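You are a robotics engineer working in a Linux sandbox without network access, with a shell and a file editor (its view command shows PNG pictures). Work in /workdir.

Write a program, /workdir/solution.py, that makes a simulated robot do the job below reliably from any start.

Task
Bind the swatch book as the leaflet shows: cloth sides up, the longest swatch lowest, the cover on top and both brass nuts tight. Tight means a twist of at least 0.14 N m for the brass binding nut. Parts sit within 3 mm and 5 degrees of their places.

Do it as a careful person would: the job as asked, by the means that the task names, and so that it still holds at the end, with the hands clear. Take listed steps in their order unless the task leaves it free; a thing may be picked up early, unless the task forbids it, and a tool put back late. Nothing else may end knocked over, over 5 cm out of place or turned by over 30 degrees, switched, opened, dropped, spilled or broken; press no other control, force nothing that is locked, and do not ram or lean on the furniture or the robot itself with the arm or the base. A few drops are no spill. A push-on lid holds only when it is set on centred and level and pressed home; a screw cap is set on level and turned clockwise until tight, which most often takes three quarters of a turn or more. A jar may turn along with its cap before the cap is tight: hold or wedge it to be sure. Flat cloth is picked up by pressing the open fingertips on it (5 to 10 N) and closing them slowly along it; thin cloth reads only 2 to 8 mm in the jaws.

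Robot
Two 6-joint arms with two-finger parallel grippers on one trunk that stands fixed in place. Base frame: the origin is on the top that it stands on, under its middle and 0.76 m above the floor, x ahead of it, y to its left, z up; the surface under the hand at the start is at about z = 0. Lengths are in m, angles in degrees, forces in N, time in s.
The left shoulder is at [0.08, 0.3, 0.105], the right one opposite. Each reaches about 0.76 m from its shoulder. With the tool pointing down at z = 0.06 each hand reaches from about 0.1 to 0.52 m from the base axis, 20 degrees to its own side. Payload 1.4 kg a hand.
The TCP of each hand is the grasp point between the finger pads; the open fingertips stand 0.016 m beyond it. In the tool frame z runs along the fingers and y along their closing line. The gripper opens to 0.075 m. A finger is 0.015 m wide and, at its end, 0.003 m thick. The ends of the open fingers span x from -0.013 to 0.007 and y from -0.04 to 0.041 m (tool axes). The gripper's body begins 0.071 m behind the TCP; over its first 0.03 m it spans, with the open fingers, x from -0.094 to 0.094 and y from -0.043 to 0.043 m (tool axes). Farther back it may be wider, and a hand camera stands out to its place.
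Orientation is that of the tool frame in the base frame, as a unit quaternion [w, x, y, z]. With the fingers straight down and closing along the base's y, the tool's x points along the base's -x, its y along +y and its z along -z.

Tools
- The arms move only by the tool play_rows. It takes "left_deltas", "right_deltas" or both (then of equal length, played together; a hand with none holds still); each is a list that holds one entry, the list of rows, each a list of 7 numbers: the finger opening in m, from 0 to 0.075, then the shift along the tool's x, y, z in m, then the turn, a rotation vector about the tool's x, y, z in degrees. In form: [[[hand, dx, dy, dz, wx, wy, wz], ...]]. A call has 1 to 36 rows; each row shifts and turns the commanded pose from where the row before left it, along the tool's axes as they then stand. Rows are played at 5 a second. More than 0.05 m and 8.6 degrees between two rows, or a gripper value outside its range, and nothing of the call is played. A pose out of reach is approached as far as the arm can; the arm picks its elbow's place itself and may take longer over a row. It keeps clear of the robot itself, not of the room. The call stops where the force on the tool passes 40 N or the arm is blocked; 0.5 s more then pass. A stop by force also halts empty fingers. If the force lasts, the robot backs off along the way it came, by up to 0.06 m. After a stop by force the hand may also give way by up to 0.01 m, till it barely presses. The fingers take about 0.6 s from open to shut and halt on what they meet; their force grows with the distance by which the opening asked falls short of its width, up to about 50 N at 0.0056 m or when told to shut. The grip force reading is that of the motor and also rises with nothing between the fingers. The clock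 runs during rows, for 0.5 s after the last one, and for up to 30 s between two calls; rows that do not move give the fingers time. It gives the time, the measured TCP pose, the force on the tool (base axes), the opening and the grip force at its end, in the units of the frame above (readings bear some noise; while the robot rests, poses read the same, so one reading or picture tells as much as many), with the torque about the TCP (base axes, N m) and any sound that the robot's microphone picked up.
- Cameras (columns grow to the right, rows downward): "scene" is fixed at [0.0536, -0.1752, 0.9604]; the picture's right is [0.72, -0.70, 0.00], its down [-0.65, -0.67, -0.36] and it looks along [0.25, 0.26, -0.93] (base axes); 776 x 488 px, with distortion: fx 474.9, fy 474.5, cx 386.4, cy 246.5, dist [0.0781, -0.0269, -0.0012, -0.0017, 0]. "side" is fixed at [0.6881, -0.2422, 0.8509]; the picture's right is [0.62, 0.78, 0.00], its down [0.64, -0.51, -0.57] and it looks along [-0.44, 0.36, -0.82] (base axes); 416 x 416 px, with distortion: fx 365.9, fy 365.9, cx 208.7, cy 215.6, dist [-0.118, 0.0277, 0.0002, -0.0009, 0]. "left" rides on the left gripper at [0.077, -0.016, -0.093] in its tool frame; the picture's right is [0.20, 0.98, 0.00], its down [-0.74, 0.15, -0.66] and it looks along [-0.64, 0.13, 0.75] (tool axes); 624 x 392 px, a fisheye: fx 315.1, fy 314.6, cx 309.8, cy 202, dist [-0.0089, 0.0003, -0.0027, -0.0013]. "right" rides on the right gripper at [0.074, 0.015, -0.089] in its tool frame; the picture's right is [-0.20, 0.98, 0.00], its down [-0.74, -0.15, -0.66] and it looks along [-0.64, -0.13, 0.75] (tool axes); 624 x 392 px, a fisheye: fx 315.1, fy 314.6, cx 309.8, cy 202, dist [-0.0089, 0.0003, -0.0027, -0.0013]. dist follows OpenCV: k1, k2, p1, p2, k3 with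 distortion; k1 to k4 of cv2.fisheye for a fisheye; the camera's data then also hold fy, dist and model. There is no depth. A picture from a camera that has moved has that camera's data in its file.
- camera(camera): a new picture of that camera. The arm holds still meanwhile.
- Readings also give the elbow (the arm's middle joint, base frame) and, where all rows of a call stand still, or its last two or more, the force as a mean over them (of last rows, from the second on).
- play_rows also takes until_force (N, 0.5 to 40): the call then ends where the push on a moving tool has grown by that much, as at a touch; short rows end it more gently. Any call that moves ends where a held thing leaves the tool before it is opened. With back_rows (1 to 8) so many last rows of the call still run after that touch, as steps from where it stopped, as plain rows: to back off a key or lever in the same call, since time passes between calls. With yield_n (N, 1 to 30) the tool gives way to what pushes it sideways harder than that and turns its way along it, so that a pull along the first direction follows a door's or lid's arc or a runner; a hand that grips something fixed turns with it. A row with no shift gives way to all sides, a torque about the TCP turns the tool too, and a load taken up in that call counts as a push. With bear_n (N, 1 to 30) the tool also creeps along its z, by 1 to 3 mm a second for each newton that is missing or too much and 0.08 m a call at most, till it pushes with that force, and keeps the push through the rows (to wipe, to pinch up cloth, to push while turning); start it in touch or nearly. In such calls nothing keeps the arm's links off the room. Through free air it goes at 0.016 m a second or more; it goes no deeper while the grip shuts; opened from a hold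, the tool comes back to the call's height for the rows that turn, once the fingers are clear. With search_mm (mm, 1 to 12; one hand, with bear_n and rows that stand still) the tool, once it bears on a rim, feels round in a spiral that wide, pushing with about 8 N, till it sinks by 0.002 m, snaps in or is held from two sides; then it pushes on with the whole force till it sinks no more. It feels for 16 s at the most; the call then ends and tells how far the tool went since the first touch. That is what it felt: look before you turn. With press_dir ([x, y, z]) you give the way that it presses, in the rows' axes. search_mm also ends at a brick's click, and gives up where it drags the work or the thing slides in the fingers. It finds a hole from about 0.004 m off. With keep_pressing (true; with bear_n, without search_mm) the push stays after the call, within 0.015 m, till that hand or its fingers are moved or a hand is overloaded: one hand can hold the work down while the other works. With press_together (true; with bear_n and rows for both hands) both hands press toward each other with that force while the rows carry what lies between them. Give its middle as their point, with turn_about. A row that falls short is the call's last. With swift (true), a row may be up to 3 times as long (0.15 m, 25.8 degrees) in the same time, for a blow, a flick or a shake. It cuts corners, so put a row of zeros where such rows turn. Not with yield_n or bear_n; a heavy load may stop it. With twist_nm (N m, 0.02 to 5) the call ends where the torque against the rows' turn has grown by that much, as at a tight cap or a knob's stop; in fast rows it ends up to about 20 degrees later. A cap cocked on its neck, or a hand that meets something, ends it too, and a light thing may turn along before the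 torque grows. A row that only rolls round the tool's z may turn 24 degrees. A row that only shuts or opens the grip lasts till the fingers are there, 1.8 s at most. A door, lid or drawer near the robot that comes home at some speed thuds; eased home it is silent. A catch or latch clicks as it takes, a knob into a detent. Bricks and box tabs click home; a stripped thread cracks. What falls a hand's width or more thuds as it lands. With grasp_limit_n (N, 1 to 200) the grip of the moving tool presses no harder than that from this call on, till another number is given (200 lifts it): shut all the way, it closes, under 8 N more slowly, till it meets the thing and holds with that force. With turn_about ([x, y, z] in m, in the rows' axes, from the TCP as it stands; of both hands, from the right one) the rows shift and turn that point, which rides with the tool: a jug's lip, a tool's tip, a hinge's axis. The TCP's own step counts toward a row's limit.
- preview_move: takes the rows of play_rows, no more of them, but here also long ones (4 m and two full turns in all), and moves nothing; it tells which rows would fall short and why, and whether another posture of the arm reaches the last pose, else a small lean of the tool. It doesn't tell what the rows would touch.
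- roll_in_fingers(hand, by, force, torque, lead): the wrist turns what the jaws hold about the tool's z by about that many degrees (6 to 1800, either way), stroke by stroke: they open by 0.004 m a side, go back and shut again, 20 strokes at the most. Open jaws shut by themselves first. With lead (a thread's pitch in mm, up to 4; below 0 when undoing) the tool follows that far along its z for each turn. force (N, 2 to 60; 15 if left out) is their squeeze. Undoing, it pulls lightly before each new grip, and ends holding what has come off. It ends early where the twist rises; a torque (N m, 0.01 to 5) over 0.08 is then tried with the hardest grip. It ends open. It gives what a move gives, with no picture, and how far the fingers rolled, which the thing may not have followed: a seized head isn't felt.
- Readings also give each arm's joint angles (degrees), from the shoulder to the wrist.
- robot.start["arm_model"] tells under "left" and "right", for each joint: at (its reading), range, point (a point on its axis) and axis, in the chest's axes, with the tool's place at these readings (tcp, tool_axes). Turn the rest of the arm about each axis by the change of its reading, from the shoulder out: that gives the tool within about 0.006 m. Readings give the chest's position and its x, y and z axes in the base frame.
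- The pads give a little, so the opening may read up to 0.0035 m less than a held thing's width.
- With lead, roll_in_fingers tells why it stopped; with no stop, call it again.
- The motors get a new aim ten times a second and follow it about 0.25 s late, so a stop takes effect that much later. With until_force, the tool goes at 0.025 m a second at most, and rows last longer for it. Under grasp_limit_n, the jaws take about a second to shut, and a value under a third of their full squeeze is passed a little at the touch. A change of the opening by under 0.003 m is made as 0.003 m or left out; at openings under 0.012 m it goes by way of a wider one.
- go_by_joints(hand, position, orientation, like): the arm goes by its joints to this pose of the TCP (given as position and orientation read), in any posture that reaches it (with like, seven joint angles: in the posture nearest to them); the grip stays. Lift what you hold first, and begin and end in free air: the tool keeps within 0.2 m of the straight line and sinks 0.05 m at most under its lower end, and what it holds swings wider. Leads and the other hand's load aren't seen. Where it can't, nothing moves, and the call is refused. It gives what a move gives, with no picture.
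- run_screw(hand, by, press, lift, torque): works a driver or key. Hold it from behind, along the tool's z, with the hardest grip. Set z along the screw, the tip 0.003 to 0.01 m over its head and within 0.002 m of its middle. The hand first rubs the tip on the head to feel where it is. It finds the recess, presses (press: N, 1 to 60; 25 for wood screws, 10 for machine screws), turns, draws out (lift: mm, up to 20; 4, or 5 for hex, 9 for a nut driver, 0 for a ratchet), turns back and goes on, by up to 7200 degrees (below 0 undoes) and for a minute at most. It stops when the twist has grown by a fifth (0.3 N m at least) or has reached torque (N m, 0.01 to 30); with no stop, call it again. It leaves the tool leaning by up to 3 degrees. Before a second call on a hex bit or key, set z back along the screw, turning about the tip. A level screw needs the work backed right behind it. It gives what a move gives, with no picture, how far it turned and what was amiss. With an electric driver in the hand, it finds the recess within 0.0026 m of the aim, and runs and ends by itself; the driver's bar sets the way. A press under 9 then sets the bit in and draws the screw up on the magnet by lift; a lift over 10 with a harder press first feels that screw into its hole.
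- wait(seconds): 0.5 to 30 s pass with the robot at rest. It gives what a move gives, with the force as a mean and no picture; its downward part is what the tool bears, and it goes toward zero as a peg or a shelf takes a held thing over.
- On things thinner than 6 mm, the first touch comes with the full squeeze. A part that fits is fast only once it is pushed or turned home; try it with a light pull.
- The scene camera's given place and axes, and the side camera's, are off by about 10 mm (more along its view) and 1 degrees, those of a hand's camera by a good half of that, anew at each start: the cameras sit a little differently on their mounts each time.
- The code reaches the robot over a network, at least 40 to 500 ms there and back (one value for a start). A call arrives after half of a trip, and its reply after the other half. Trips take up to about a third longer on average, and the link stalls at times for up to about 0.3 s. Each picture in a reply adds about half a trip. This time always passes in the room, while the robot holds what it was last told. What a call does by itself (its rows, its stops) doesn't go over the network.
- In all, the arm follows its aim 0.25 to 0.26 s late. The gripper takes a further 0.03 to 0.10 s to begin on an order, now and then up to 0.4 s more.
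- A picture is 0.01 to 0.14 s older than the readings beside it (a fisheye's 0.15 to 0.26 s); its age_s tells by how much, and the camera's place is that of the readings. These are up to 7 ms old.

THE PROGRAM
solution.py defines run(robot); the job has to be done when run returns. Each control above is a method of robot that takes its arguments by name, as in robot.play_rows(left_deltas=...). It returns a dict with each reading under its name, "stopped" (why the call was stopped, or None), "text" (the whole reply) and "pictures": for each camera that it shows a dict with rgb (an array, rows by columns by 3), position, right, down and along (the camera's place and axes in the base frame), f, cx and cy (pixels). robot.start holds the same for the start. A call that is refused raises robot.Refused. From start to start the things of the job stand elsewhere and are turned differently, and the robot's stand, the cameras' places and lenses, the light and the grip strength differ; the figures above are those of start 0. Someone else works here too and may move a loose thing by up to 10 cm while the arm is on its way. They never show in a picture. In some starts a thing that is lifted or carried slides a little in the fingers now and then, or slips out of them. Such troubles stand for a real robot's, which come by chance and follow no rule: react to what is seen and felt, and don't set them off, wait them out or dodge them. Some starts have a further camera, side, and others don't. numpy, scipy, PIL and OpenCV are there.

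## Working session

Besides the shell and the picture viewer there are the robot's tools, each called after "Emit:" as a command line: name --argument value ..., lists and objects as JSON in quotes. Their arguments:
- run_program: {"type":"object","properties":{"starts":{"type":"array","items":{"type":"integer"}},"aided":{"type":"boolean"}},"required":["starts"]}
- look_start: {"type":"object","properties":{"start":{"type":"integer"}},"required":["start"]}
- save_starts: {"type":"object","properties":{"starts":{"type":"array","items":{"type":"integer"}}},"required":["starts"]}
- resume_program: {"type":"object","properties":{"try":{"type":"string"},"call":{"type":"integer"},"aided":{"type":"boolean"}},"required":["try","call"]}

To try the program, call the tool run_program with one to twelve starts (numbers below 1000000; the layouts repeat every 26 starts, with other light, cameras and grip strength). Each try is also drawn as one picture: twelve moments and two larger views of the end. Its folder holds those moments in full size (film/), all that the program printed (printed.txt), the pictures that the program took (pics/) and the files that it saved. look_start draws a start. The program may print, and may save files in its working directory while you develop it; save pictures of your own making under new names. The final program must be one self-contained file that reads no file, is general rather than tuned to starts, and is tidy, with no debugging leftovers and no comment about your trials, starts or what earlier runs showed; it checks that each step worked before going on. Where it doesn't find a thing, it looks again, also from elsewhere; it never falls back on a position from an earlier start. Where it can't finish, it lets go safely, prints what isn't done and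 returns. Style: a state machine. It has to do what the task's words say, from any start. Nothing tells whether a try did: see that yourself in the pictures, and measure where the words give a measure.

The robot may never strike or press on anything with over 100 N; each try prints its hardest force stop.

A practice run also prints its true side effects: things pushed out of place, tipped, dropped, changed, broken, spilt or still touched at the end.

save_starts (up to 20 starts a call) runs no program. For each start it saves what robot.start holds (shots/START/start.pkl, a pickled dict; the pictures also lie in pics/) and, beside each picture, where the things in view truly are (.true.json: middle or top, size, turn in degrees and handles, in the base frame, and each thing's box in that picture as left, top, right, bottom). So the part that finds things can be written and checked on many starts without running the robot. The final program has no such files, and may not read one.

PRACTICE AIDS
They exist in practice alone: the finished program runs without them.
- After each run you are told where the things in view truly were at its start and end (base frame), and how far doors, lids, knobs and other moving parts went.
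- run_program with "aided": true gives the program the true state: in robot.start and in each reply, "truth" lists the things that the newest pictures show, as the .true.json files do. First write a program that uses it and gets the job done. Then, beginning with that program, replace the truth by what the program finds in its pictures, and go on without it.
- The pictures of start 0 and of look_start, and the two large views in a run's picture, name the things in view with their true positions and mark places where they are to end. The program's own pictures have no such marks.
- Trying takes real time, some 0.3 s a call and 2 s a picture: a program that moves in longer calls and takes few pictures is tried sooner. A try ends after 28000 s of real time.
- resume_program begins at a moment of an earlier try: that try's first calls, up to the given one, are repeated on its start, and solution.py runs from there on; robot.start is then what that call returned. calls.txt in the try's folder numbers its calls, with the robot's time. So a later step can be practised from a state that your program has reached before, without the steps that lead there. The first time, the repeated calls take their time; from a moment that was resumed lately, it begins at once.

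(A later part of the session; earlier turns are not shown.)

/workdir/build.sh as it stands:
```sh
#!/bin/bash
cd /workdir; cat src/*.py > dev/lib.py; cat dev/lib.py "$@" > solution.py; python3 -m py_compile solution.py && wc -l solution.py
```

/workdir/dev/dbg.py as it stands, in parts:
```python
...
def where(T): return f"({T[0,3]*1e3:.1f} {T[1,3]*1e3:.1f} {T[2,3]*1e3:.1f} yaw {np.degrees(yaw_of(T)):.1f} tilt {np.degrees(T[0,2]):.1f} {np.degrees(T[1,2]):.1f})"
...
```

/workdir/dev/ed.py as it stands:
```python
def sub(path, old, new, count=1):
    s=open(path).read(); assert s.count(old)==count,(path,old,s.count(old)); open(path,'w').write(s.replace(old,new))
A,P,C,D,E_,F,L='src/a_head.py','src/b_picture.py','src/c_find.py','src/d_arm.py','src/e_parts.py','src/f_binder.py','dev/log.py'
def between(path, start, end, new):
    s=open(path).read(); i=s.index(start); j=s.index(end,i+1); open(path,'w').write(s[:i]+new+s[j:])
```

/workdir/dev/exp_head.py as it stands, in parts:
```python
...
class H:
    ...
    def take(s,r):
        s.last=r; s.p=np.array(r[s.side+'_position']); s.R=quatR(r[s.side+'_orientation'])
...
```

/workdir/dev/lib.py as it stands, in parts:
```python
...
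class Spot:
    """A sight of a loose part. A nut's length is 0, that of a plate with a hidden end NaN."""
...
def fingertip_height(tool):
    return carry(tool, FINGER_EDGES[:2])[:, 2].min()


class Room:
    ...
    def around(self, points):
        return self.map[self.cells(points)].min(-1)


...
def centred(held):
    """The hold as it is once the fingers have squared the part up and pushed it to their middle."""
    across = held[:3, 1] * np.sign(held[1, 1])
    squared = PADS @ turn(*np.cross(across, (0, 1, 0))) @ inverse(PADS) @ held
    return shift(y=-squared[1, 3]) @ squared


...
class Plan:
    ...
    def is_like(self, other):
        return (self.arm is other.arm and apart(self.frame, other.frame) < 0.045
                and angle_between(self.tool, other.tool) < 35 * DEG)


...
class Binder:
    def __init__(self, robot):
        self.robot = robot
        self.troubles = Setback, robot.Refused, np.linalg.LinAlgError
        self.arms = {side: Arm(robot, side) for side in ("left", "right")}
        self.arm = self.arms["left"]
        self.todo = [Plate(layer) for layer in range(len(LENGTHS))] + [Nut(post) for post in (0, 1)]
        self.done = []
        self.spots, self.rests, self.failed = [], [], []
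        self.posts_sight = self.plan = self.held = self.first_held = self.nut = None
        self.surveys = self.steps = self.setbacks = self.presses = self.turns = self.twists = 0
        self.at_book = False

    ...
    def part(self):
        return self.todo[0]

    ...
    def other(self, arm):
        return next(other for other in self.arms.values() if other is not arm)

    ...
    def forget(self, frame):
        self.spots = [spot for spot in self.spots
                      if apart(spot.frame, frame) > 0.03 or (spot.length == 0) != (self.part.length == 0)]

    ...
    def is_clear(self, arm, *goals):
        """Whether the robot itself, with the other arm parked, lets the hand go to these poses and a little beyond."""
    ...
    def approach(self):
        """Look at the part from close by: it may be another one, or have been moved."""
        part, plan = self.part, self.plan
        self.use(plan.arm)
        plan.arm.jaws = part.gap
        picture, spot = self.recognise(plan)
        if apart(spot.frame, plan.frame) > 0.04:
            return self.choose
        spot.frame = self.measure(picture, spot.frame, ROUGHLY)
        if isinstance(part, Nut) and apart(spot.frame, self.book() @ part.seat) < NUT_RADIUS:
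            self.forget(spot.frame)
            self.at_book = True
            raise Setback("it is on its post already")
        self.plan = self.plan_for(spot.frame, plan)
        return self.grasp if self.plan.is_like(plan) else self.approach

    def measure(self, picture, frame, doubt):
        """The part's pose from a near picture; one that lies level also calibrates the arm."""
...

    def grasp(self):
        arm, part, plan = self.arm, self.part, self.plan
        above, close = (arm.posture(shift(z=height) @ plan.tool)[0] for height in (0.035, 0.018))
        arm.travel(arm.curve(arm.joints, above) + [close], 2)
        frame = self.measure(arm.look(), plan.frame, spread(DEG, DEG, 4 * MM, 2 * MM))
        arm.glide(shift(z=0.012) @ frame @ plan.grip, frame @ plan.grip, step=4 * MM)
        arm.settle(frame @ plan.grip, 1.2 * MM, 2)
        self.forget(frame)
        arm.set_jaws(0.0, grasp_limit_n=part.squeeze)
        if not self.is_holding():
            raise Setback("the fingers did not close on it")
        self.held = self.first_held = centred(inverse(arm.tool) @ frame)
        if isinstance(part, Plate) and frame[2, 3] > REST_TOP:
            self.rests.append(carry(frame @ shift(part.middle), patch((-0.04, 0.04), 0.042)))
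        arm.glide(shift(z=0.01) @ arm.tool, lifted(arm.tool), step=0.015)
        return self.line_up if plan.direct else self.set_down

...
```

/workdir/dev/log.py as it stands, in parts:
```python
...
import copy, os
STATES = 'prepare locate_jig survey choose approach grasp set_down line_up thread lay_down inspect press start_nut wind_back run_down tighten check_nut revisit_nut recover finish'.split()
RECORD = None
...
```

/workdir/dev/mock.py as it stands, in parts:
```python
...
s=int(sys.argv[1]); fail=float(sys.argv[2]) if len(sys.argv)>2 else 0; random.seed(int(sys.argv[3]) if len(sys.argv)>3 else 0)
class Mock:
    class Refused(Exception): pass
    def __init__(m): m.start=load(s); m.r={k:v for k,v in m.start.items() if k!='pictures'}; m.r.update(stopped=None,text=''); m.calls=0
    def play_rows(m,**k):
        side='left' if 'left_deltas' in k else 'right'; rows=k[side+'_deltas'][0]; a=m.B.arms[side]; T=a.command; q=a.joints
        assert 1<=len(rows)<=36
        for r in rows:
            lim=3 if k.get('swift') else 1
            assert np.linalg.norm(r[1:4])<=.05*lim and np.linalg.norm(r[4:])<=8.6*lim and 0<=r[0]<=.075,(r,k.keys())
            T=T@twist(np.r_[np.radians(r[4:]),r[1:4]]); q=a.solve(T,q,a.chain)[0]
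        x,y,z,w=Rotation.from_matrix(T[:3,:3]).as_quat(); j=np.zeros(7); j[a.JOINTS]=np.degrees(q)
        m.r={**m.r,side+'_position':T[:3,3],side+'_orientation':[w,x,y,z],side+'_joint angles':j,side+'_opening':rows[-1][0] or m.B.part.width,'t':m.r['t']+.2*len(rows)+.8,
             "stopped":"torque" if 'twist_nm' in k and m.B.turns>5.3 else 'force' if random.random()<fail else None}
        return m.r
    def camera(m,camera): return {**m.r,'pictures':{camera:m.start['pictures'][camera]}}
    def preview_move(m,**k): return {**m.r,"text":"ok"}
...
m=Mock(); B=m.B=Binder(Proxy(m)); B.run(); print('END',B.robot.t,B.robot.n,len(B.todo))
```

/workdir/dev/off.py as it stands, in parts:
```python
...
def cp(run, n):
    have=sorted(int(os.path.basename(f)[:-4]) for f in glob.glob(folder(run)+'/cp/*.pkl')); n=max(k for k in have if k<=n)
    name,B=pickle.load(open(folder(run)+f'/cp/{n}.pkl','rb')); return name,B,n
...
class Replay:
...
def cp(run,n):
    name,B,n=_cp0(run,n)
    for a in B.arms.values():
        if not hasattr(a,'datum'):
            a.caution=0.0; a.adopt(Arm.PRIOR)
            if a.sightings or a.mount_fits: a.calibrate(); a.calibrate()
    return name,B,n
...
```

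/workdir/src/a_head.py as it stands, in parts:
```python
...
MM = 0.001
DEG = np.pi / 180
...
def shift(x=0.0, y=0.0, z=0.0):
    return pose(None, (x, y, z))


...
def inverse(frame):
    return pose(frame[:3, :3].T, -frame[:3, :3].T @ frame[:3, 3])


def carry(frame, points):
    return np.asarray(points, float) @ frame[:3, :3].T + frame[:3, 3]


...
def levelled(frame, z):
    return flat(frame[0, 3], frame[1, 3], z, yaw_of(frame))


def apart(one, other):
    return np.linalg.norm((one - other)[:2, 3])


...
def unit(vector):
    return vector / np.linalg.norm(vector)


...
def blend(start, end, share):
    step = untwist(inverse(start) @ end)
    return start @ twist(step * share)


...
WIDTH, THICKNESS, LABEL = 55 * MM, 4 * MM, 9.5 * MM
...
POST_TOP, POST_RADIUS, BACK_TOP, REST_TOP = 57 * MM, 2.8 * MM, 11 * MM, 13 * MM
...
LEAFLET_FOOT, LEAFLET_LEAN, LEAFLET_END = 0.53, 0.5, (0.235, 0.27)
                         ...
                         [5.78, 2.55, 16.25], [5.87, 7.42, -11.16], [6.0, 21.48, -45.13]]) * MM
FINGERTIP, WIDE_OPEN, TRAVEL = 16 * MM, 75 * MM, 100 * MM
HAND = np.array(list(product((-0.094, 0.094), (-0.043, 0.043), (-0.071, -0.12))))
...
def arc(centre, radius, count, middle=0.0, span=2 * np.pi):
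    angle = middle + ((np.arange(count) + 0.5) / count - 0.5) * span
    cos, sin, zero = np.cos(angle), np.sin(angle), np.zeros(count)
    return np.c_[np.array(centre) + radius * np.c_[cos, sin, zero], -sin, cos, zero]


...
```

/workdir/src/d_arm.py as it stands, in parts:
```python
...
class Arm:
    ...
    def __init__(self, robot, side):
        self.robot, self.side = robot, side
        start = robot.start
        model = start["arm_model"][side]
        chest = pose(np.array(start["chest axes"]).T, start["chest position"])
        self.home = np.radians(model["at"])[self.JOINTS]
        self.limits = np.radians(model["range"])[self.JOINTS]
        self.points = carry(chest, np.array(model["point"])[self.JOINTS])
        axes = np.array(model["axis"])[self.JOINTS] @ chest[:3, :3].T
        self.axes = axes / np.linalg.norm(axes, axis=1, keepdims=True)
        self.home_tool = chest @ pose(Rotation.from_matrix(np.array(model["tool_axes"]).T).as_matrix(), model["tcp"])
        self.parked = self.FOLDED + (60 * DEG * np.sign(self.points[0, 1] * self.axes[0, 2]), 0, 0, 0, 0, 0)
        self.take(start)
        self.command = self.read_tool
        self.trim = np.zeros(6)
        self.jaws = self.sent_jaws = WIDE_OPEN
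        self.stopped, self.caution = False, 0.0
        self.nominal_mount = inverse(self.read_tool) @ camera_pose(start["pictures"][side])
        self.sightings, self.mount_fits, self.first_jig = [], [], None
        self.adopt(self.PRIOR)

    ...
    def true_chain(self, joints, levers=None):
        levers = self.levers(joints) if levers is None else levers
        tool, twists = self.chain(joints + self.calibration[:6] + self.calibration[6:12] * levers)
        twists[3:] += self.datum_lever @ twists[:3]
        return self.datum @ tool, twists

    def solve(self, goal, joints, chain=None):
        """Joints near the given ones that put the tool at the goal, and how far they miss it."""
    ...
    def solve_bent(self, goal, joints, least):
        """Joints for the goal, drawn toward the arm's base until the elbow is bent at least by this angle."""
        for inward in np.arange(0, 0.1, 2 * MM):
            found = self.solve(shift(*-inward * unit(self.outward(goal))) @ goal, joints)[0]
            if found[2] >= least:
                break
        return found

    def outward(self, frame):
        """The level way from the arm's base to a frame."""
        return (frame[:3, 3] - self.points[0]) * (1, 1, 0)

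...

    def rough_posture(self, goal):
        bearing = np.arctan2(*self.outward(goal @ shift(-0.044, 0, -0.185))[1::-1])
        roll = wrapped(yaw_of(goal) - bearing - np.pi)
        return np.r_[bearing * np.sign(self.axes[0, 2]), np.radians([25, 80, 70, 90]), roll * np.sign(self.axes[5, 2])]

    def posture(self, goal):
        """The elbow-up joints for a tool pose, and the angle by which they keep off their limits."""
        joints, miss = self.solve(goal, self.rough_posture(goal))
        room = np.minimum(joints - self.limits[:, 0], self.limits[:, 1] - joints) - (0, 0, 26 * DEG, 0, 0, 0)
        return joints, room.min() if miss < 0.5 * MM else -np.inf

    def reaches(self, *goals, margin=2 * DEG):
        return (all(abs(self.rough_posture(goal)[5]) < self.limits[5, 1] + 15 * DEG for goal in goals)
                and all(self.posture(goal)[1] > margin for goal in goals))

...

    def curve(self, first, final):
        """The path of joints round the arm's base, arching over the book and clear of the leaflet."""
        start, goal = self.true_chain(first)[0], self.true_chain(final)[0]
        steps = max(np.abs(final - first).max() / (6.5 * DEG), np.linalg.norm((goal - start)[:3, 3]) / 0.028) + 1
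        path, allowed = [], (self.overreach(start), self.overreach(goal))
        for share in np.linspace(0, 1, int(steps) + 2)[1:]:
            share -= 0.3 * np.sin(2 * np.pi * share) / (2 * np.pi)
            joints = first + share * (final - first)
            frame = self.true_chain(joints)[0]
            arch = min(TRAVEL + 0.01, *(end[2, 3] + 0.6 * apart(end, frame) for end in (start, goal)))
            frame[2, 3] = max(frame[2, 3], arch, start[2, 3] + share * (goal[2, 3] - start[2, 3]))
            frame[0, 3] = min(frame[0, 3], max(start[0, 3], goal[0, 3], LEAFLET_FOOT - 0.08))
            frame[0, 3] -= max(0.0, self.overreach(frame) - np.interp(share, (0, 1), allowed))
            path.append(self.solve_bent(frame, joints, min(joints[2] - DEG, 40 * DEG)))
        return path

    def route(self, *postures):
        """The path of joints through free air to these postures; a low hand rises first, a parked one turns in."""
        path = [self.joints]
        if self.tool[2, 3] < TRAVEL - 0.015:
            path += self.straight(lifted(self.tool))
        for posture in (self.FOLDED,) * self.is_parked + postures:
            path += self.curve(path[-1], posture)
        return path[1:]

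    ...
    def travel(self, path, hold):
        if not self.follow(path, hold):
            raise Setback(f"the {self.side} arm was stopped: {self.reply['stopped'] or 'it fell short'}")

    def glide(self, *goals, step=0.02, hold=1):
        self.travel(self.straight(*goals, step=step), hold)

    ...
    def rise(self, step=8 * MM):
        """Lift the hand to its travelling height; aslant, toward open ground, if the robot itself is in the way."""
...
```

```bash
cd /workdir && for s in 161 174; do echo "== $s"; grep -B5 -A7 'SETBACK' runs/029_start$s/log.txt | grep -E 'plan|measure|settled|SETBACK|seen|grasp|line_up' | cut -c1-150; done; echo == 160; grep -B9 -A8 SETBACK runs/029_start160/log.txt | cut -c1-190
```

```text
== 161
    measure (188.4 300.7 14.9 yaw -95.2 tilt 0.0 0.0) spine:18/18 near:33/33 far:27/29 hole 0:16/20 hole 1:18/20 end:0/0 
    settled [1.2 0.5 0.6 | 0.2 0.3 -0.1] trim [-0.37  0.37 -0.16 -0.12  0.05 -0.41]
    ! 71 play_rows {} the left upper arm leant on something, up to 14 N / stopped in row 25 (left hand): the held thing left the tool; the commanded p
  SETBACK the left arm was stopped: stopped in row 25 (left hand): the held thing left the tool; the commanded pose is now the measured one
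    seen 165@(179,239,15,-136) 132@(279,321,16,-95)
    plan left (179.0 239.0 14.9 yaw -136.4 tilt -1.7 -5.3) R -8 via stopover over 0
    seen 163@(178,237,15,-137)
    measure (144.9 204.7 11.1 yaw -137.0 tilt -0.0 -3.9) spine:16/18 near:47/47 far:47/47 hole 0:16/20 hole 1:15/20 end:14/14 
    plan right (431.3 -116.8 16.7 yaw -76.8 tilt 0.0 0.0) R 8  over 0
 365.2 #225 grasp [5] right
    measure (435.6 -138.9 14.6 yaw -77.0 tilt 0.0 0.0) spine:18/18 near:34/34 far:32/34 hole 0:17/20 hole 1:4/20 end:14/14 
    settled [-0.7 -0.8 -0.5 | 0.3 -0.1 -0.2] trim [-0.07  0.45 -0.55 -0.15 -0.1  -0.18]
    ! 230 play_rows {} stopped in row 6 (right hand): the held thing left the tool; the commanded pose is now the measured one
  SETBACK the right arm was stopped: stopped in row 6 (right hand): the held thing left the tool; the commanded pose is now the measured one
    seen 119@(432,-116,16,-77) 84@(419,35,38,-90)
    plan right (431.7 -116.1 16.3 yaw -76.9 tilt 0.2 0.4) R 8  over 0
    seen 120@(433,-118,16,-77)
    measure (438.2 -141.3 14.7 yaw -77.2 tilt 0.0 0.0) spine:18/18 near:34/34 far:34/34 hole 0:14/20 hole 1:10/20 end:14/14 
    plan right (433.0 -118.8 16.7 yaw -77.2 tilt 0.0 0.0) R 8  over 0
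 378.7 #237 grasp [5] right
    measure (436.4 -138.7 14.7 yaw -77.0 tilt 0.0 0.0) spine:18/18 near:32/34 far:33/34 hole 0:17/20 hole 1:7/20 end:14/14 
    settled [-1.6 -1.1 -1.9 | 0.2 -0.2 -0.2] trim [-0.17  0.55 -0.45 -0.14 -0.07 -0.24]
    ! 244 play_rows {} stopped in row 5 (right hand): the held thing left the tool; the commanded pose is now the measured one
  SETBACK the right arm was stopped: stopped in row 5 (right hand): the held thing left the tool; the commanded pose is now the measured one
    seen 120@(432,-117,16,-77) 84@(419,35,37,-90)
    plan right (432.1 -117.2 16.3 yaw -76.7 tilt -0.0 0.5) S 0 via stopover over 0
    seen 119@(434,-117,16,-77)
    measure (438.8 -139.5 14.6 yaw -76.7 tilt 0.0 0.0) spine:18/18 near:33/34 far:34/34 hole 0:11/20 hole 1:7/20 end:14/14 
== 174
    plan right (388.8 -99.9 16.6 yaw -103.8 tilt 0.0 0.0) R 0 via stopover over 0
 285.0 #160 grasp [5] right
    measure (382.9 -121.3 14.3 yaw -103.9 tilt 0.0 0.0) spine:18/18 near:34/34 far:34/34 hole 0:16/20 hole 1:17/20 end:14/14 
    settled [0.4 0.3 -0.2 | -0.1 -0.1 0.1] trim [-0.16 -0.06  0.19  0.08  0.12 -0.14]
    ! 166 play_rows {} stopped in row 6 (right hand): the held thing left the tool; the commanded pose is now the measured one
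  SETBACK the right arm was stopped: stopped in row 6 (right hand): the held thing left the tool; the commanded pose is now the measured one
    seen 120@(390,-100,16,-106) nan@(179,-86,33,-104)
    plan right (390.3 -100.1 15.7 yaw -105.8 tilt 0.2 0.4) R 0 via stopover over 0
    seen 119@(392,-101,16,-106)
    measure (385.0 -123.8 14.8 yaw -105.8 tilt 0.0 0.0) spine:18/18 near:34/34 far:34/34 hole 0:16/20 hole 1:19/20 end:14/14 
== 160
 629.4 #385 approach [10] left
    seen 0@(473,-14,14,0)
    measure (472.9 -14.1 7.0 yaw 0.0 tilt 0.0 0.0) rim:48/48 bore:20/20 wall:22/22 
    plan left (472.9 -14.1 14.0 yaw 90.0 tilt 0.0 0.0) S -20  over 0
 633.6 #388 grasp [10] left
    measure (472.0 -16.0 7.0 yaw 90.0 tilt 0.0 0.0) rim:43/48 bore:19/20 wall:16/22 
    settled [-0.8 -1.4 -1.5 | 0.0 0.0 -0.1] trim [ 0.14  0.51 -0.94  0.92 -0.41 -0.43]
 643.5 #395 line_up [10] left
    held  [-0.4 0.0 -1.8 | -0.1 -0.1 -0.0] at [104.5 191.6 24.1 | 1.2 0.8 179.9] rim:41/48 bore:14/20 wall:16/22 op 19.5 
  SETBACK it has slid too far in the fingers
 643.5 #396 recover [10] left
 645.1 #397 set_down [10] left
    held  [-0.6 0.0 -1.7 | -0.2 -1.8 0.0] at [103.7 191.7 30.5 | 3.8 0.7 179.9] rim:37/48 bore:9/20 wall:17/22 op 19.5 
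    held  [0.4 0.4 -3.6 | 0.1 -9.3 -0.0] at [-46.1 -99.9 24.1 | -0.1 -7.1 -0.1] rim:41/48 bore:12/20 wall:12/22 op 19.5 
    seen 0@(182,139,15,0)
 660.8 #407 choose [10] left
    plan left (181.6 139.0 15.3 yaw -90.0 tilt 0.0 0.0) S 0  over 0
 660.8 #408 approach [10] left
```

```bash
cd /workdir && grep -H 'leant' runs/02[3789]*/log.txt | cut -c1-170; awk '/choose \[1\]/{f=1} f{print} /SETBACK/{if(f)exit}' runs/029_start161/log.txt | cut -c1-170; grep -E '^ *(69|70|71|72)\b' runs/029_start161/calls.txt | cut -c1-200; cat > /tmp/t66.py <<'E'
exec(open('/workdir/dev/off.py').read())
R=Replay('029_start161')
for n,name,args,r in R.R:
    if 66<=n<=73 and name=='play_rows': print(n,np.round(np.array(r['left_position'])*1e3),r['left_joint angles'],r['left_opening'],r['left_grip_force'],r['left_elbow'])
    if n in (229,230,243,244) and name=='play_rows': print(n,np.round(np.array(r['right_position'])*1e3),r['right_opening'],r['right_grip_force'],r['right_wrist_force'])
print(R.start['arm_model']['left']['point'])
E
python3 /tmp/t66.py; cat dev/moves.py | head -40
```

```text
runs/029_start161/log.txt:    ! 71 play_rows {} the left upper arm leant on something, up to 14 N / stopped in row 25 (left hand): the held thing left the tool; the comma
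 118.5 #50 choose [1] right
    plan left (195.7 346.5 17.0 yaw -94.5 tilt 0.0 0.0) R -15 via stopover over 0
 118.5 #53 approach [1] right
    seen 98@(358,299,13,-95) 164@(191,346,18,-95)
    measure (187.7 300.6 15.0 yaw -95.2 tilt 0.0 0.0) spine:18/18 near:47/47 far:46/47 hole 0:17/20 hole 1:18/20 end:14/14 
    plan left (191.8 345.4 17.0 yaw -95.2 tilt 0.0 0.0) R 0 via stopover over 0
 133.3 #60 grasp [1] left
    measure (188.4 300.7 14.9 yaw -95.2 tilt 0.0 0.0) spine:18/18 near:33/33 far:27/29 hole 0:16/20 hole 1:18/20 end:0/0 
    settled [1.2 0.5 0.6 | 0.2 0.3 -0.1] trim [-0.37  0.37 -0.16 -0.12  0.05 -0.41]
 145.7 #67 set_down [1] left
    held  [0.7 0.1 0.4 | -0.9 -0.0 -0.4] at [-235.8 -88.7 71.7 | -0.9 0.2 -6.1] spine:17/18 near:24/24 far:17/17 hole 0:16/20 hole 1:16/20 end:0/0 op 54.4 
    ! 71 play_rows {} the left upper arm leant on something, up to 14 N / stopped in row 25 (left hand): the held thing left the tool; the commanded pose is now the measu
  SETBACK the left arm was stopped: stopped in row 25 (left hand): the held thing left the tool; the commanded pose is now the measured one
69 147.2 s preview_move
70 147.3 s preview_move
71 154.0 s play_rows
72 155.0 s play_rows
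66 [196. 361.  27.] [-39.6, -21.6, 0.0, 144.6, 53.7, 87.3, 45.2] 0.0544 20.9 [0.001, 0.251, 0.351]
67 [196. 362. 101.] [-39.4, -24.7, 0.0, 129.3, 72.1, 87.2, 45.1] 0.0544 21.2 [-0.0099, 0.2421, 0.3449]
71 [197. 246. 110.] [27.0, -22.5, 0.0, 125.5, 73.9, 87.2, -29.9] 0.0289 0.2 [-0.0119, 0.3372, 0.349]
72 [197. 246. 110.] [26.9, -22.5, 0.0, 125.5, 74.0, 87.3, -30.0] 0.0749 0.1 [-0.0119, 0.3372, 0.349]
73 [197. 247. 110.] [26.8, -22.5, 0.0, 125.5, 74.0, 87.3, -30.0] 0.0749 0.1 [-0.0121, 0.3361, 0.3491]
229 [ 439. -140.   26.] 0.0546 22.3 [-0.4, -1.4, 0.8]
230 [ 438. -140.   92.] 0.0273 0.2 [2.7, 0.3, 2.6]
243 [ 440. -139.   27.] 0.0546 22.0 [0.8, -0.8, 0.6]
244 [ 440. -141.   76.] 0.0169 0.1 [1.8, 1.0, 0.8]
[[0.06, 0.3, -0.0409], [0.08, 0.2998, 0.0], [0.08, 0.2998, 0.0], [0.1925, 0.2991, 0.2389], [0.4445, 0.2974, 0.2501], [0.4831, 0.2972, 0.1756], [0.4432, 0.2973, 0.1408]]
exec(open('/workdir/dev/off.py').read())
run=sys.argv[1]; lo,hi=int(sys.argv[2]),int(sys.argv[3]); R=Replay(run); name,B,n=cp(run,lo); a=B.arms[sys.argv[4]]
print(np.degrees(a.calibration[:6]),a.calibration[6:12],'trim',np.degrees(a.trim))
for n,what,args,r in R.R:
    if lo<=n<=hi:
        if what=='play_rows':
            a.take(r); print(n,r['t'],np.degrees(a.joints),where(a.tool@inverse(DOWNWARD)),r[a.side+'_wrist_force'],[x for x in extra(r) if x.strip()])
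        elif what=='camera' and a.side in r['pictures']:
            read=camera_pose(r['pictures'][a.side])@inverse(a.nominal_mount); print(n,'camera',np.degrees(a.solve(read,a.joints,a.chain)[0]-a.joints))
```

```bash
cd /workdir && cat > /tmp/t67.py <<'E'
exec(open('/workdir/dev/off.py').read())
R=Replay('029_start161'); name,B,n=cp('029_start161',67); a=B.arms['left']
r=[x for x in R.R if x[0]==67][0][3]; a.take(r); q0=a.joints.copy(); a.take([x for x in R.R if x[0]==71][0][3]); q1=a.joints.copy()
print(name, a.points[:3])
for s in np.linspace(0,1.2,7):
    q=q0+s*(q1-q0); T=a.true_chain(q)[0]@B.held; X=carry(T,B.part.body)
    d=np.linalg.norm((X-a.points[0])[:,:2],axis=1); print(round(s,1),np.degrees(q).round(),where(T@shift(B.part.middle)),round(d.min()*1e3))
E
python3 /tmp/t67.py; awk '/ #71 recover/{f=1} f{print} /DONE/{if(f)exit}' runs/029_start161/log.txt | cut -c1-150 | head -24
```

```text
set_down [[0.06 0.3  0.06]
 [0.08 0.3  0.1 ]
 [0.19 0.3  0.34]]
0.0 [-39. -25. 129.  72.  87.  45.] (189.7 301.4 90.7 yaw -95.1 tilt -0.0 0.0) 102
0.2 [-26. -24. 129.  72.  87.  30.] (168.0 285.9 93.0 yaw -123.4 tilt 0.0 0.0) 71
0.4 [-13. -24. 128.  73.  87.  15.] (151.2 284.7 95.4 yaw -151.7 tilt 0.1 0.1) 30
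0.6 [  0. -23. 127.  73.  87.   0.] (145.8 291.4 97.7 yaw -180.0 tilt 0.2 0.0) 4
0.8 [ 14. -23. 126.  74.  87. -15.] (153.9 297.4 99.9 yaw 151.7 tilt 0.2 -0.0) 15
1.0 [ 27. -23. 125.  74.  87. -30.] (172.9 294.1 102.1 yaw 123.5 tilt 0.2 -0.1) 64
1.2 [ 40. -22. 125.  74.  87. -45.] (195.8 275.5 104.3 yaw 95.2 tilt 0.2 -0.2) 106
 154.0 #71 recover [1] left
    seen 165@(179,239,15,-136) 132@(279,321,16,-95)
 156.0 #74 choose [1] left
    plan left (179.0 239.0 14.9 yaw -136.4 tilt -1.7 -5.3) R -8 via stopover over 0
 156.0 #84 approach [1] left
    seen 163@(178,237,15,-137)
    measure (144.9 204.7 11.1 yaw -137.0 tilt -0.0 -3.9) spine:16/18 near:47/47 far:47/47 hole 0:16/20 hole 1:15/20 end:14/14 
    plan left (177.8 235.2 15.2 yaw -137.0 tilt -0.0 -3.9) R -8 via stopover over 0
 164.4 #93 grasp [1] left
    measure (144.2 206.1 11.8 yaw -136.8 tilt 0.3 -4.4) spine:18/18 near:33/34 far:30/30 hole 0:12/20 hole 1:15/20 end:0/0 
    settled [1.0 0.7 -3.7 | 0.0 0.2 -0.0] trim [-0.33  0.78  0.36 -1.01  0.23 -0.48]
 177.8 #100 set_down [1] left
    held  [-0.6 0.5 -3.8 | 1.6 1.6 3.2] at [-132.7 -111.3 65.1 | -2.1 5.6 -44.0] spine:17/18 near:23/23 far:19/19 hole 0:18/20 hole 1:13/20 end:0/0 op
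    held  [-0.6 0.5 -3.8 | 1.8 1.6 3.2] at [88.9 -110.8 55.6 | 0.7 0.2 -29.4] spine:18/18 near:23/23 far:18/19 hole 0:12/20 hole 1:13/20 end:0/0 op 54
    seen nan@(173,18,8,-119) 87@(419,78,11,-87)
 189.0 #110 choose [1] left
    plan left (171.8 19.3 4.0 yaw -119.0 tilt 0.0 0.0) S 0  over 0
 189.0 #111 approach [1] left
    seen 163@(175,19,8,-119)
    measure (152.8 -20.8 3.3 yaw -119.2 tilt 0.0 0.0) spine:17/18 near:47/47 far:47/47 hole 0:17/20 hole 1:16/20 end:14/14 
    plan left (174.8 18.5 5.3 yaw -119.2 tilt 0.0 0.0) S 0  over 0
 197.8 #114 grasp [1] left
    measure (153.5 -22.3 3.0 yaw -119.2 tilt 0.0 0.0) spine:0/0 near:43/43 far:47/47 hole 0:20/20 hole 1:17/20 end:14/14 
    settled [-0.2 1.1 -5.0 | -0.1 0.1 -0.0] trim [-0.31  0.49  0.96 -1.16 -0.17 -0.42]
```

View /workdir/runs/029_start161/film.png

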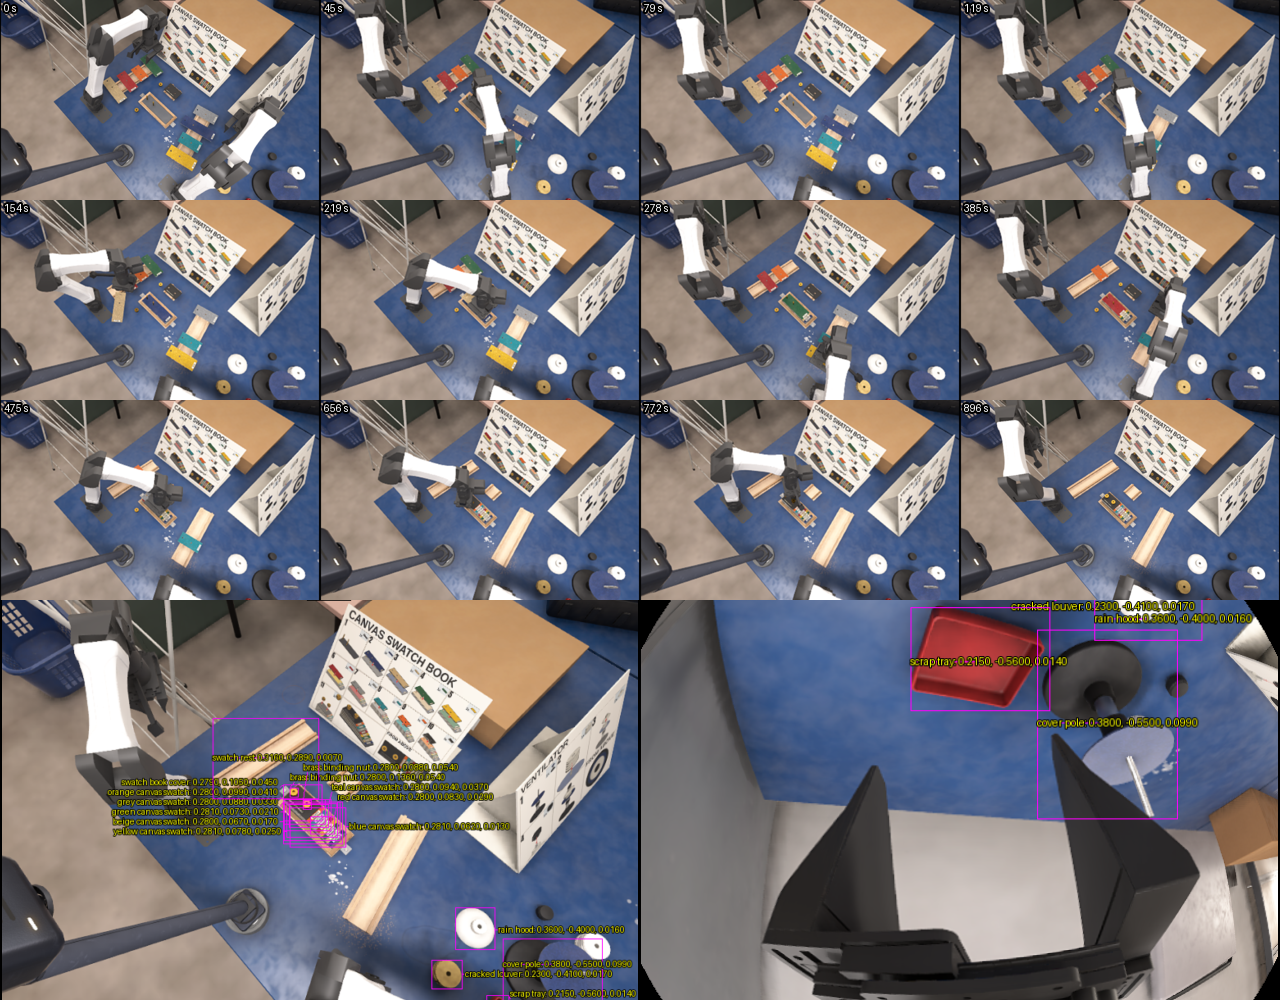

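```bash
cd /workdir && cp -r src dev/src_029 && cat > /tmp/e3.py <<'E'
exec(open('/workdir/dev/ed.py').read())
sub(A,"FINGERTIP, WIDE_OPEN, TRAVEL = 16 * MM, 75 * MM, 100 * MM","FINGERTIP, WIDE_OPEN, TRAVEL, SHOULDER_ROOM = 16 * MM, 75 * MM, 100 * MM, 95 * MM")
sub(D,'''        self.stopped, self.caution = False, 0.0
''','''        self.stopped, self.caution, self.load = False, 0.0, None
''')
sub(D,'''    def rough_posture(self, goal):''','''    def intrusion(self, tool):
        """How far the load in the shut fingers reaches into the room round the arm's own shoulder."""
        if self.jaws or self.load is None:
            return 0.0
        return max(0.0, SHOULDER_ROOM - np.hypot(*(carry(tool, self.load) - self.points[0])[:, :2].T).min())

    def rough_posture(self, goal):''')
between(D,'    def curve(self, first, final):','    def route(self','''    def curve(self, first, final):
        """The path of joints round the arm's base, arching over the book and clear of shoulder and leaflet."""
        ends = start, goal = self.true_chain(first)[0], self.true_chain(final)[0]
        steps = max(np.abs(final - first).max() / (6.5 * DEG), np.linalg.norm((goal - start)[:3, 3]) / 0.028) + 1

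        def excess(measure):
            return max(0.0, measure(frame) - np.interp(share, (0, 1), [measure(end) for end in ends]))

        path = []
        for share in np.linspace(0, 1, int(steps) + 2)[1:]:
            share -= 0.3 * np.sin(2 * np.pi * share) / (2 * np.pi)
            joints = first + share * (final - first)
            frame = self.true_chain(joints)[0]
            arch = min(TRAVEL + 0.01, *(end[2, 3] + 0.6 * apart(end, frame) for end in ends))
            frame[2, 3] = max(frame[2, 3], arch, start[2, 3] + share * (goal[2, 3] - start[2, 3]))
            while (push := excess(self.intrusion)) > MM:
                frame = shift(*push * unit(self.outward(frame))) @ frame
            frame[0, 3] = min(frame[0, 3], max(start[0, 3], goal[0, 3], LEAFLET_FOOT - 0.08))
            frame[0, 3] -= excess(self.overreach)
            path.append(self.solve_bent(frame, joints, min(joints[2] - DEG, 40 * DEG)))
        return path

''')
sub(F,'''        self.held = self.first_held = centred(inverse(arm.tool) @ frame)
''','''        self.held = self.first_held = centred(inverse(arm.tool) @ frame)
        arm.load = carry(self.held, part.body)
''')
sub(F,"self.surveys = self.steps = self.setbacks = self.presses =","self.surveys = self.steps = self.setbacks = self.slides = self.presses =")
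sub(F,"        self.steps = self.setbacks = self.presses =","        self.steps = self.setbacks = self.slides = self.presses =")
sub(F,'''        return self.grasp if self.plan.is_like(plan) else self.approach
''','''        if not self.plan.is_like(plan):
            return self.approach
        return self.slide_clear if self.is_hemmed_in() and self.slides <= self.setbacks else self.grasp
''')
sub(F,'''    def grasp(self):''','''    def is_hemmed_in(self):
        """Whether the part is a plate that lies low, with too little room for a finger beside it."""
        part, plan = self.part, self.plan
        fingers = carry(plan.tool, list(product((-8 * MM, 6 * MM), (-39 * MM, 39 * MM), [FINGERTIP])))
        failures = sum(apart(old.frame, plan.frame) < 0.02 for old in self.failed)
        return (isinstance(part, Plate) and (plan.frame @ shift(part.middle))[2, 3] < REST_TOP + MM
                and self.room(plan.frame).around(fingers) < 5 * MM * (1 + failures))

    def slide_clear(self):
        """Set the fingertips on a hemmed-in plate and draw it to where it has more room."""
        arm, part, plan = self.arm, self.part, self.plan
        self.slides += 1
        top, room = (plan.frame @ shift(part.middle))[2, 3], self.room(plan.frame)
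        tool = shift(z=top - 6 * MM - fingertip_height(plan.tool)) @ plan.tool

        def roominess(move):
            halfway, there = (carry(blend(np.eye(4), move, share) @ plan.frame, part.footprint) for share in (0.5, 1))
            return np.minimum(room.around(np.vstack([halfway, there])[:, None]), 25 * MM).mean()

        moves = [shift(*point[:3]) for way in (0.02, 0.035, 0.05) for point in arc((0, 0, THICKNESS - top), way, 16)]
        moves = (move for move in sorted(moves, key=roominess, reverse=True)
                 if arm.reaches(move @ tool) and self.is_clear(arm, move @ tool))
        if (move := next(moves, None)) is None:
            return self.grasp
        arm.jaws = 20 * MM
        arm.travel(arm.curve(arm.joints, arm.posture(shift(z=0.035) @ tool)[0]), 2)
        arm.glide(tool, move @ tool, step=4 * MM)
        arm.rise()
        self.forget(plan.frame)
        self.spots.append(Spot(part.length, levelled(move @ plan.frame, THICKNESS), 0.2))
        return self.choose

    def grasp(self):''')
sub(L,"approach grasp","approach slide_clear grasp")
E
python3 /tmp/e3.py && cat > /tmp/tail178.py <<'E'
RESUME='/workdir/runs/029_start178/cp/235.pkl'
Binder.slides=0; Arm.load=None
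_t2=Binder.tick_off
def _stop(B):
    r=_t2(B); B.steps=1000; return r
Binder.tick_off=_stop
E
./build.sh dev/dbg.py dev/log.py /tmp/tail178.py; awk 'length>120' src/*.py | wc -l; sed -n '30,$p' dev/mock.py
```

```text
1896 solution.py
0
def finder(nut):
    def f(p,h):
        for l,fr in SP:
            if (l==0)==nut: yield Spot(l,fr,.2)
    return f
find_plates,find_nuts=finder(False),finder(True); Plate.find,Nut.find=staticmethod(find_plates),staticmethod(find_nuts)
JIG=flat(.28,.06+JIG_MIDDLE,0,-90*DEG)
find_jig=lambda p: Fit(inverse(p.eye)@JIG,np.eye(6),{},{},1.)
_g=Binder.grasp
def grasp(B):
    SP[:]=[x for x in SP if apart(x[1],B.plan.frame)>.01]; return _g(B)
Binder.grasp=grasp
_l=Binder.lower_and_let_go
def low(B,place,floor):
    if floor<.005: SP.append((B.part.length,place))
    return _l(B,place,floor)
Binder.lower_and_let_go=low
Face.cloth_end=lambda f,*a: m.B.part.length+SPINE
m=Mock(); B=m.B=Binder(Proxy(m)); B.run(); print('END',B.robot.t,B.robot.n,len(B.todo))
```

```bash
cd /workdir && python3 - <<'E'
s=open('dev/mock.py').read()
s=s.replace("q=a.solve(T,q,a.chain)[0]\n","""q=a.solve(T,q,a.chain)[0]
            if m.B.held is not None and m.B.part.length and r[0]==0:
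                X=carry(a.true_chain(q)[0]@m.B.held,m.B.part.body)
                for key,c in (('own',a.points[0]),('trunk',np.zeros(3)),('other',m.B.other(a).points[0])): CL[key]=min(CL.get(key,(9,0)),(round(np.hypot(*(X-c)[:,:2].T).min(),3),m.B.part.length))
""").replace("class Mock:","CL={}\nclass Mock:").replace("len(B.todo))","len(B.todo),{k:(float(v[0]),round(v[1]*1e3)) for k,v in CL.items()})")
open('dev/mock.py','w').write(s)
E
mkdir -p /tmp/mk; nohup sh -c 'for l in 5 4 12 24 9 21 2 3 6 7 18 23 0 1 8 10 11 13 14 15 16 17 19 20 22 25; do echo $l; done | OMP_NUM_THREADS=1 OPENBLAS_NUM_THREADS=1 xargs -P2 -I{} sh -c "python3 dev/mock.py {} > /tmp/mk/{}.txt 2>&1"' >/dev/null 2>&1 &
sleep 1
```

```text
(no output)
```

Emit:
resume_program --try "029_start178" --call 235 --aided true

```text
start 178: the program ran to its end; ended at 616 s after 50 calls; force stops 0; side effects: none; picture: runs/030_start178/film.png
truly, at the start (base frame, m): blue canvas swatch middle [0.371, -0.209, 0.015], turned -83.0 degrees; beige canvas swatch middle [0.237, 0.333, 0.015], turned -98.0 degrees; green canvas swatch middle [0.49, 0.299, 0.015], turned -98.0 degrees; yellow canvas swatch middle [0.202, -0.23, 0.015], turned -83.0 degrees; red canvas swatch middle [0.322, 0.322, 0.015], turned -98.0 degrees; grey canvas swatch middle [0.455, -0.199, 0.015], turned -83.0 degrees; teal canvas swatch middle [0.287, -0.22, 0.015], turned -83.0 degrees; orange canvas swatch middle [0.406, 0.311, 0.015], turned -98.0 degrees; swatch book cover middle [0.433, 0.012, 0.015], turned -109.0 degrees; brass binding nut middle [0.131, -0.037, 0.007], turned -41.0 degrees; brass binding nut middle [0.401, 0.142, 0.007], turned 25.0 degrees; swatch rest middle [0.363,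 0.316, 0.007], turned -98.0 degrees; rain hood middle [0.36, -0.4, 0.016], turned 0.0 degrees; swatch rest middle [0.328, -0.215, 0.007], turned -83.0 degrees; cracked louver middle [0.23, -0.41, 0.017], turned 0.0 degrees; knurled hood nut middle [0.5, -0.49, 0.012], turned 0.0 degrees
truly, at the end (base frame, m): blue canvas swatch middle [0.282, 0.063, 0.013], turned -89.0 degrees; beige canvas swatch middle [0.28, 0.068, 0.017], turned -90.0 degrees; green canvas swatch middle [0.281, 0.074, 0.021], turned -90.0 degrees; yellow canvas swatch middle [0.28, 0.08, 0.025], turned -90.0 degrees; red canvas swatch middle [0.282, 0.086, 0.029], turned -90.0 degrees; grey canvas swatch middle [0.282, 0.091, 0.033], turned -90.0 degrees; teal canvas swatch middle [0.281, 0.097, 0.037], turned -89.0 degrees; orange canvas swatch middle [0.406, 0.311, 0.015], turned -98.0 degrees; swatch book cover middle [0.433, 0.012, 0.015], turned -109.0 degrees; brass binding nut middle [0.131, -0.037, 0.007], turned -41.0 degrees; brass binding nut middle [0.401, 0.142, 0.007], turned 25.0 degrees; cracked louver middle [0.23, -0.41, 0.017], turned 0.0 degrees; scrap tray middle [0.215, -0.56, 0.014], turned 0.0 degrees; rain hood middle [0.36, -0.4, 0.016], turned 0.0 degrees; cover pole middle [0.38, -0.55, 0.099], turned 0.0 degrees; swatch rest middle [0.363, 0.316, 0.007], turned -98.0 degrees
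Not done: the swatch of 98 mm, the cover, the first nut, the second nut
```

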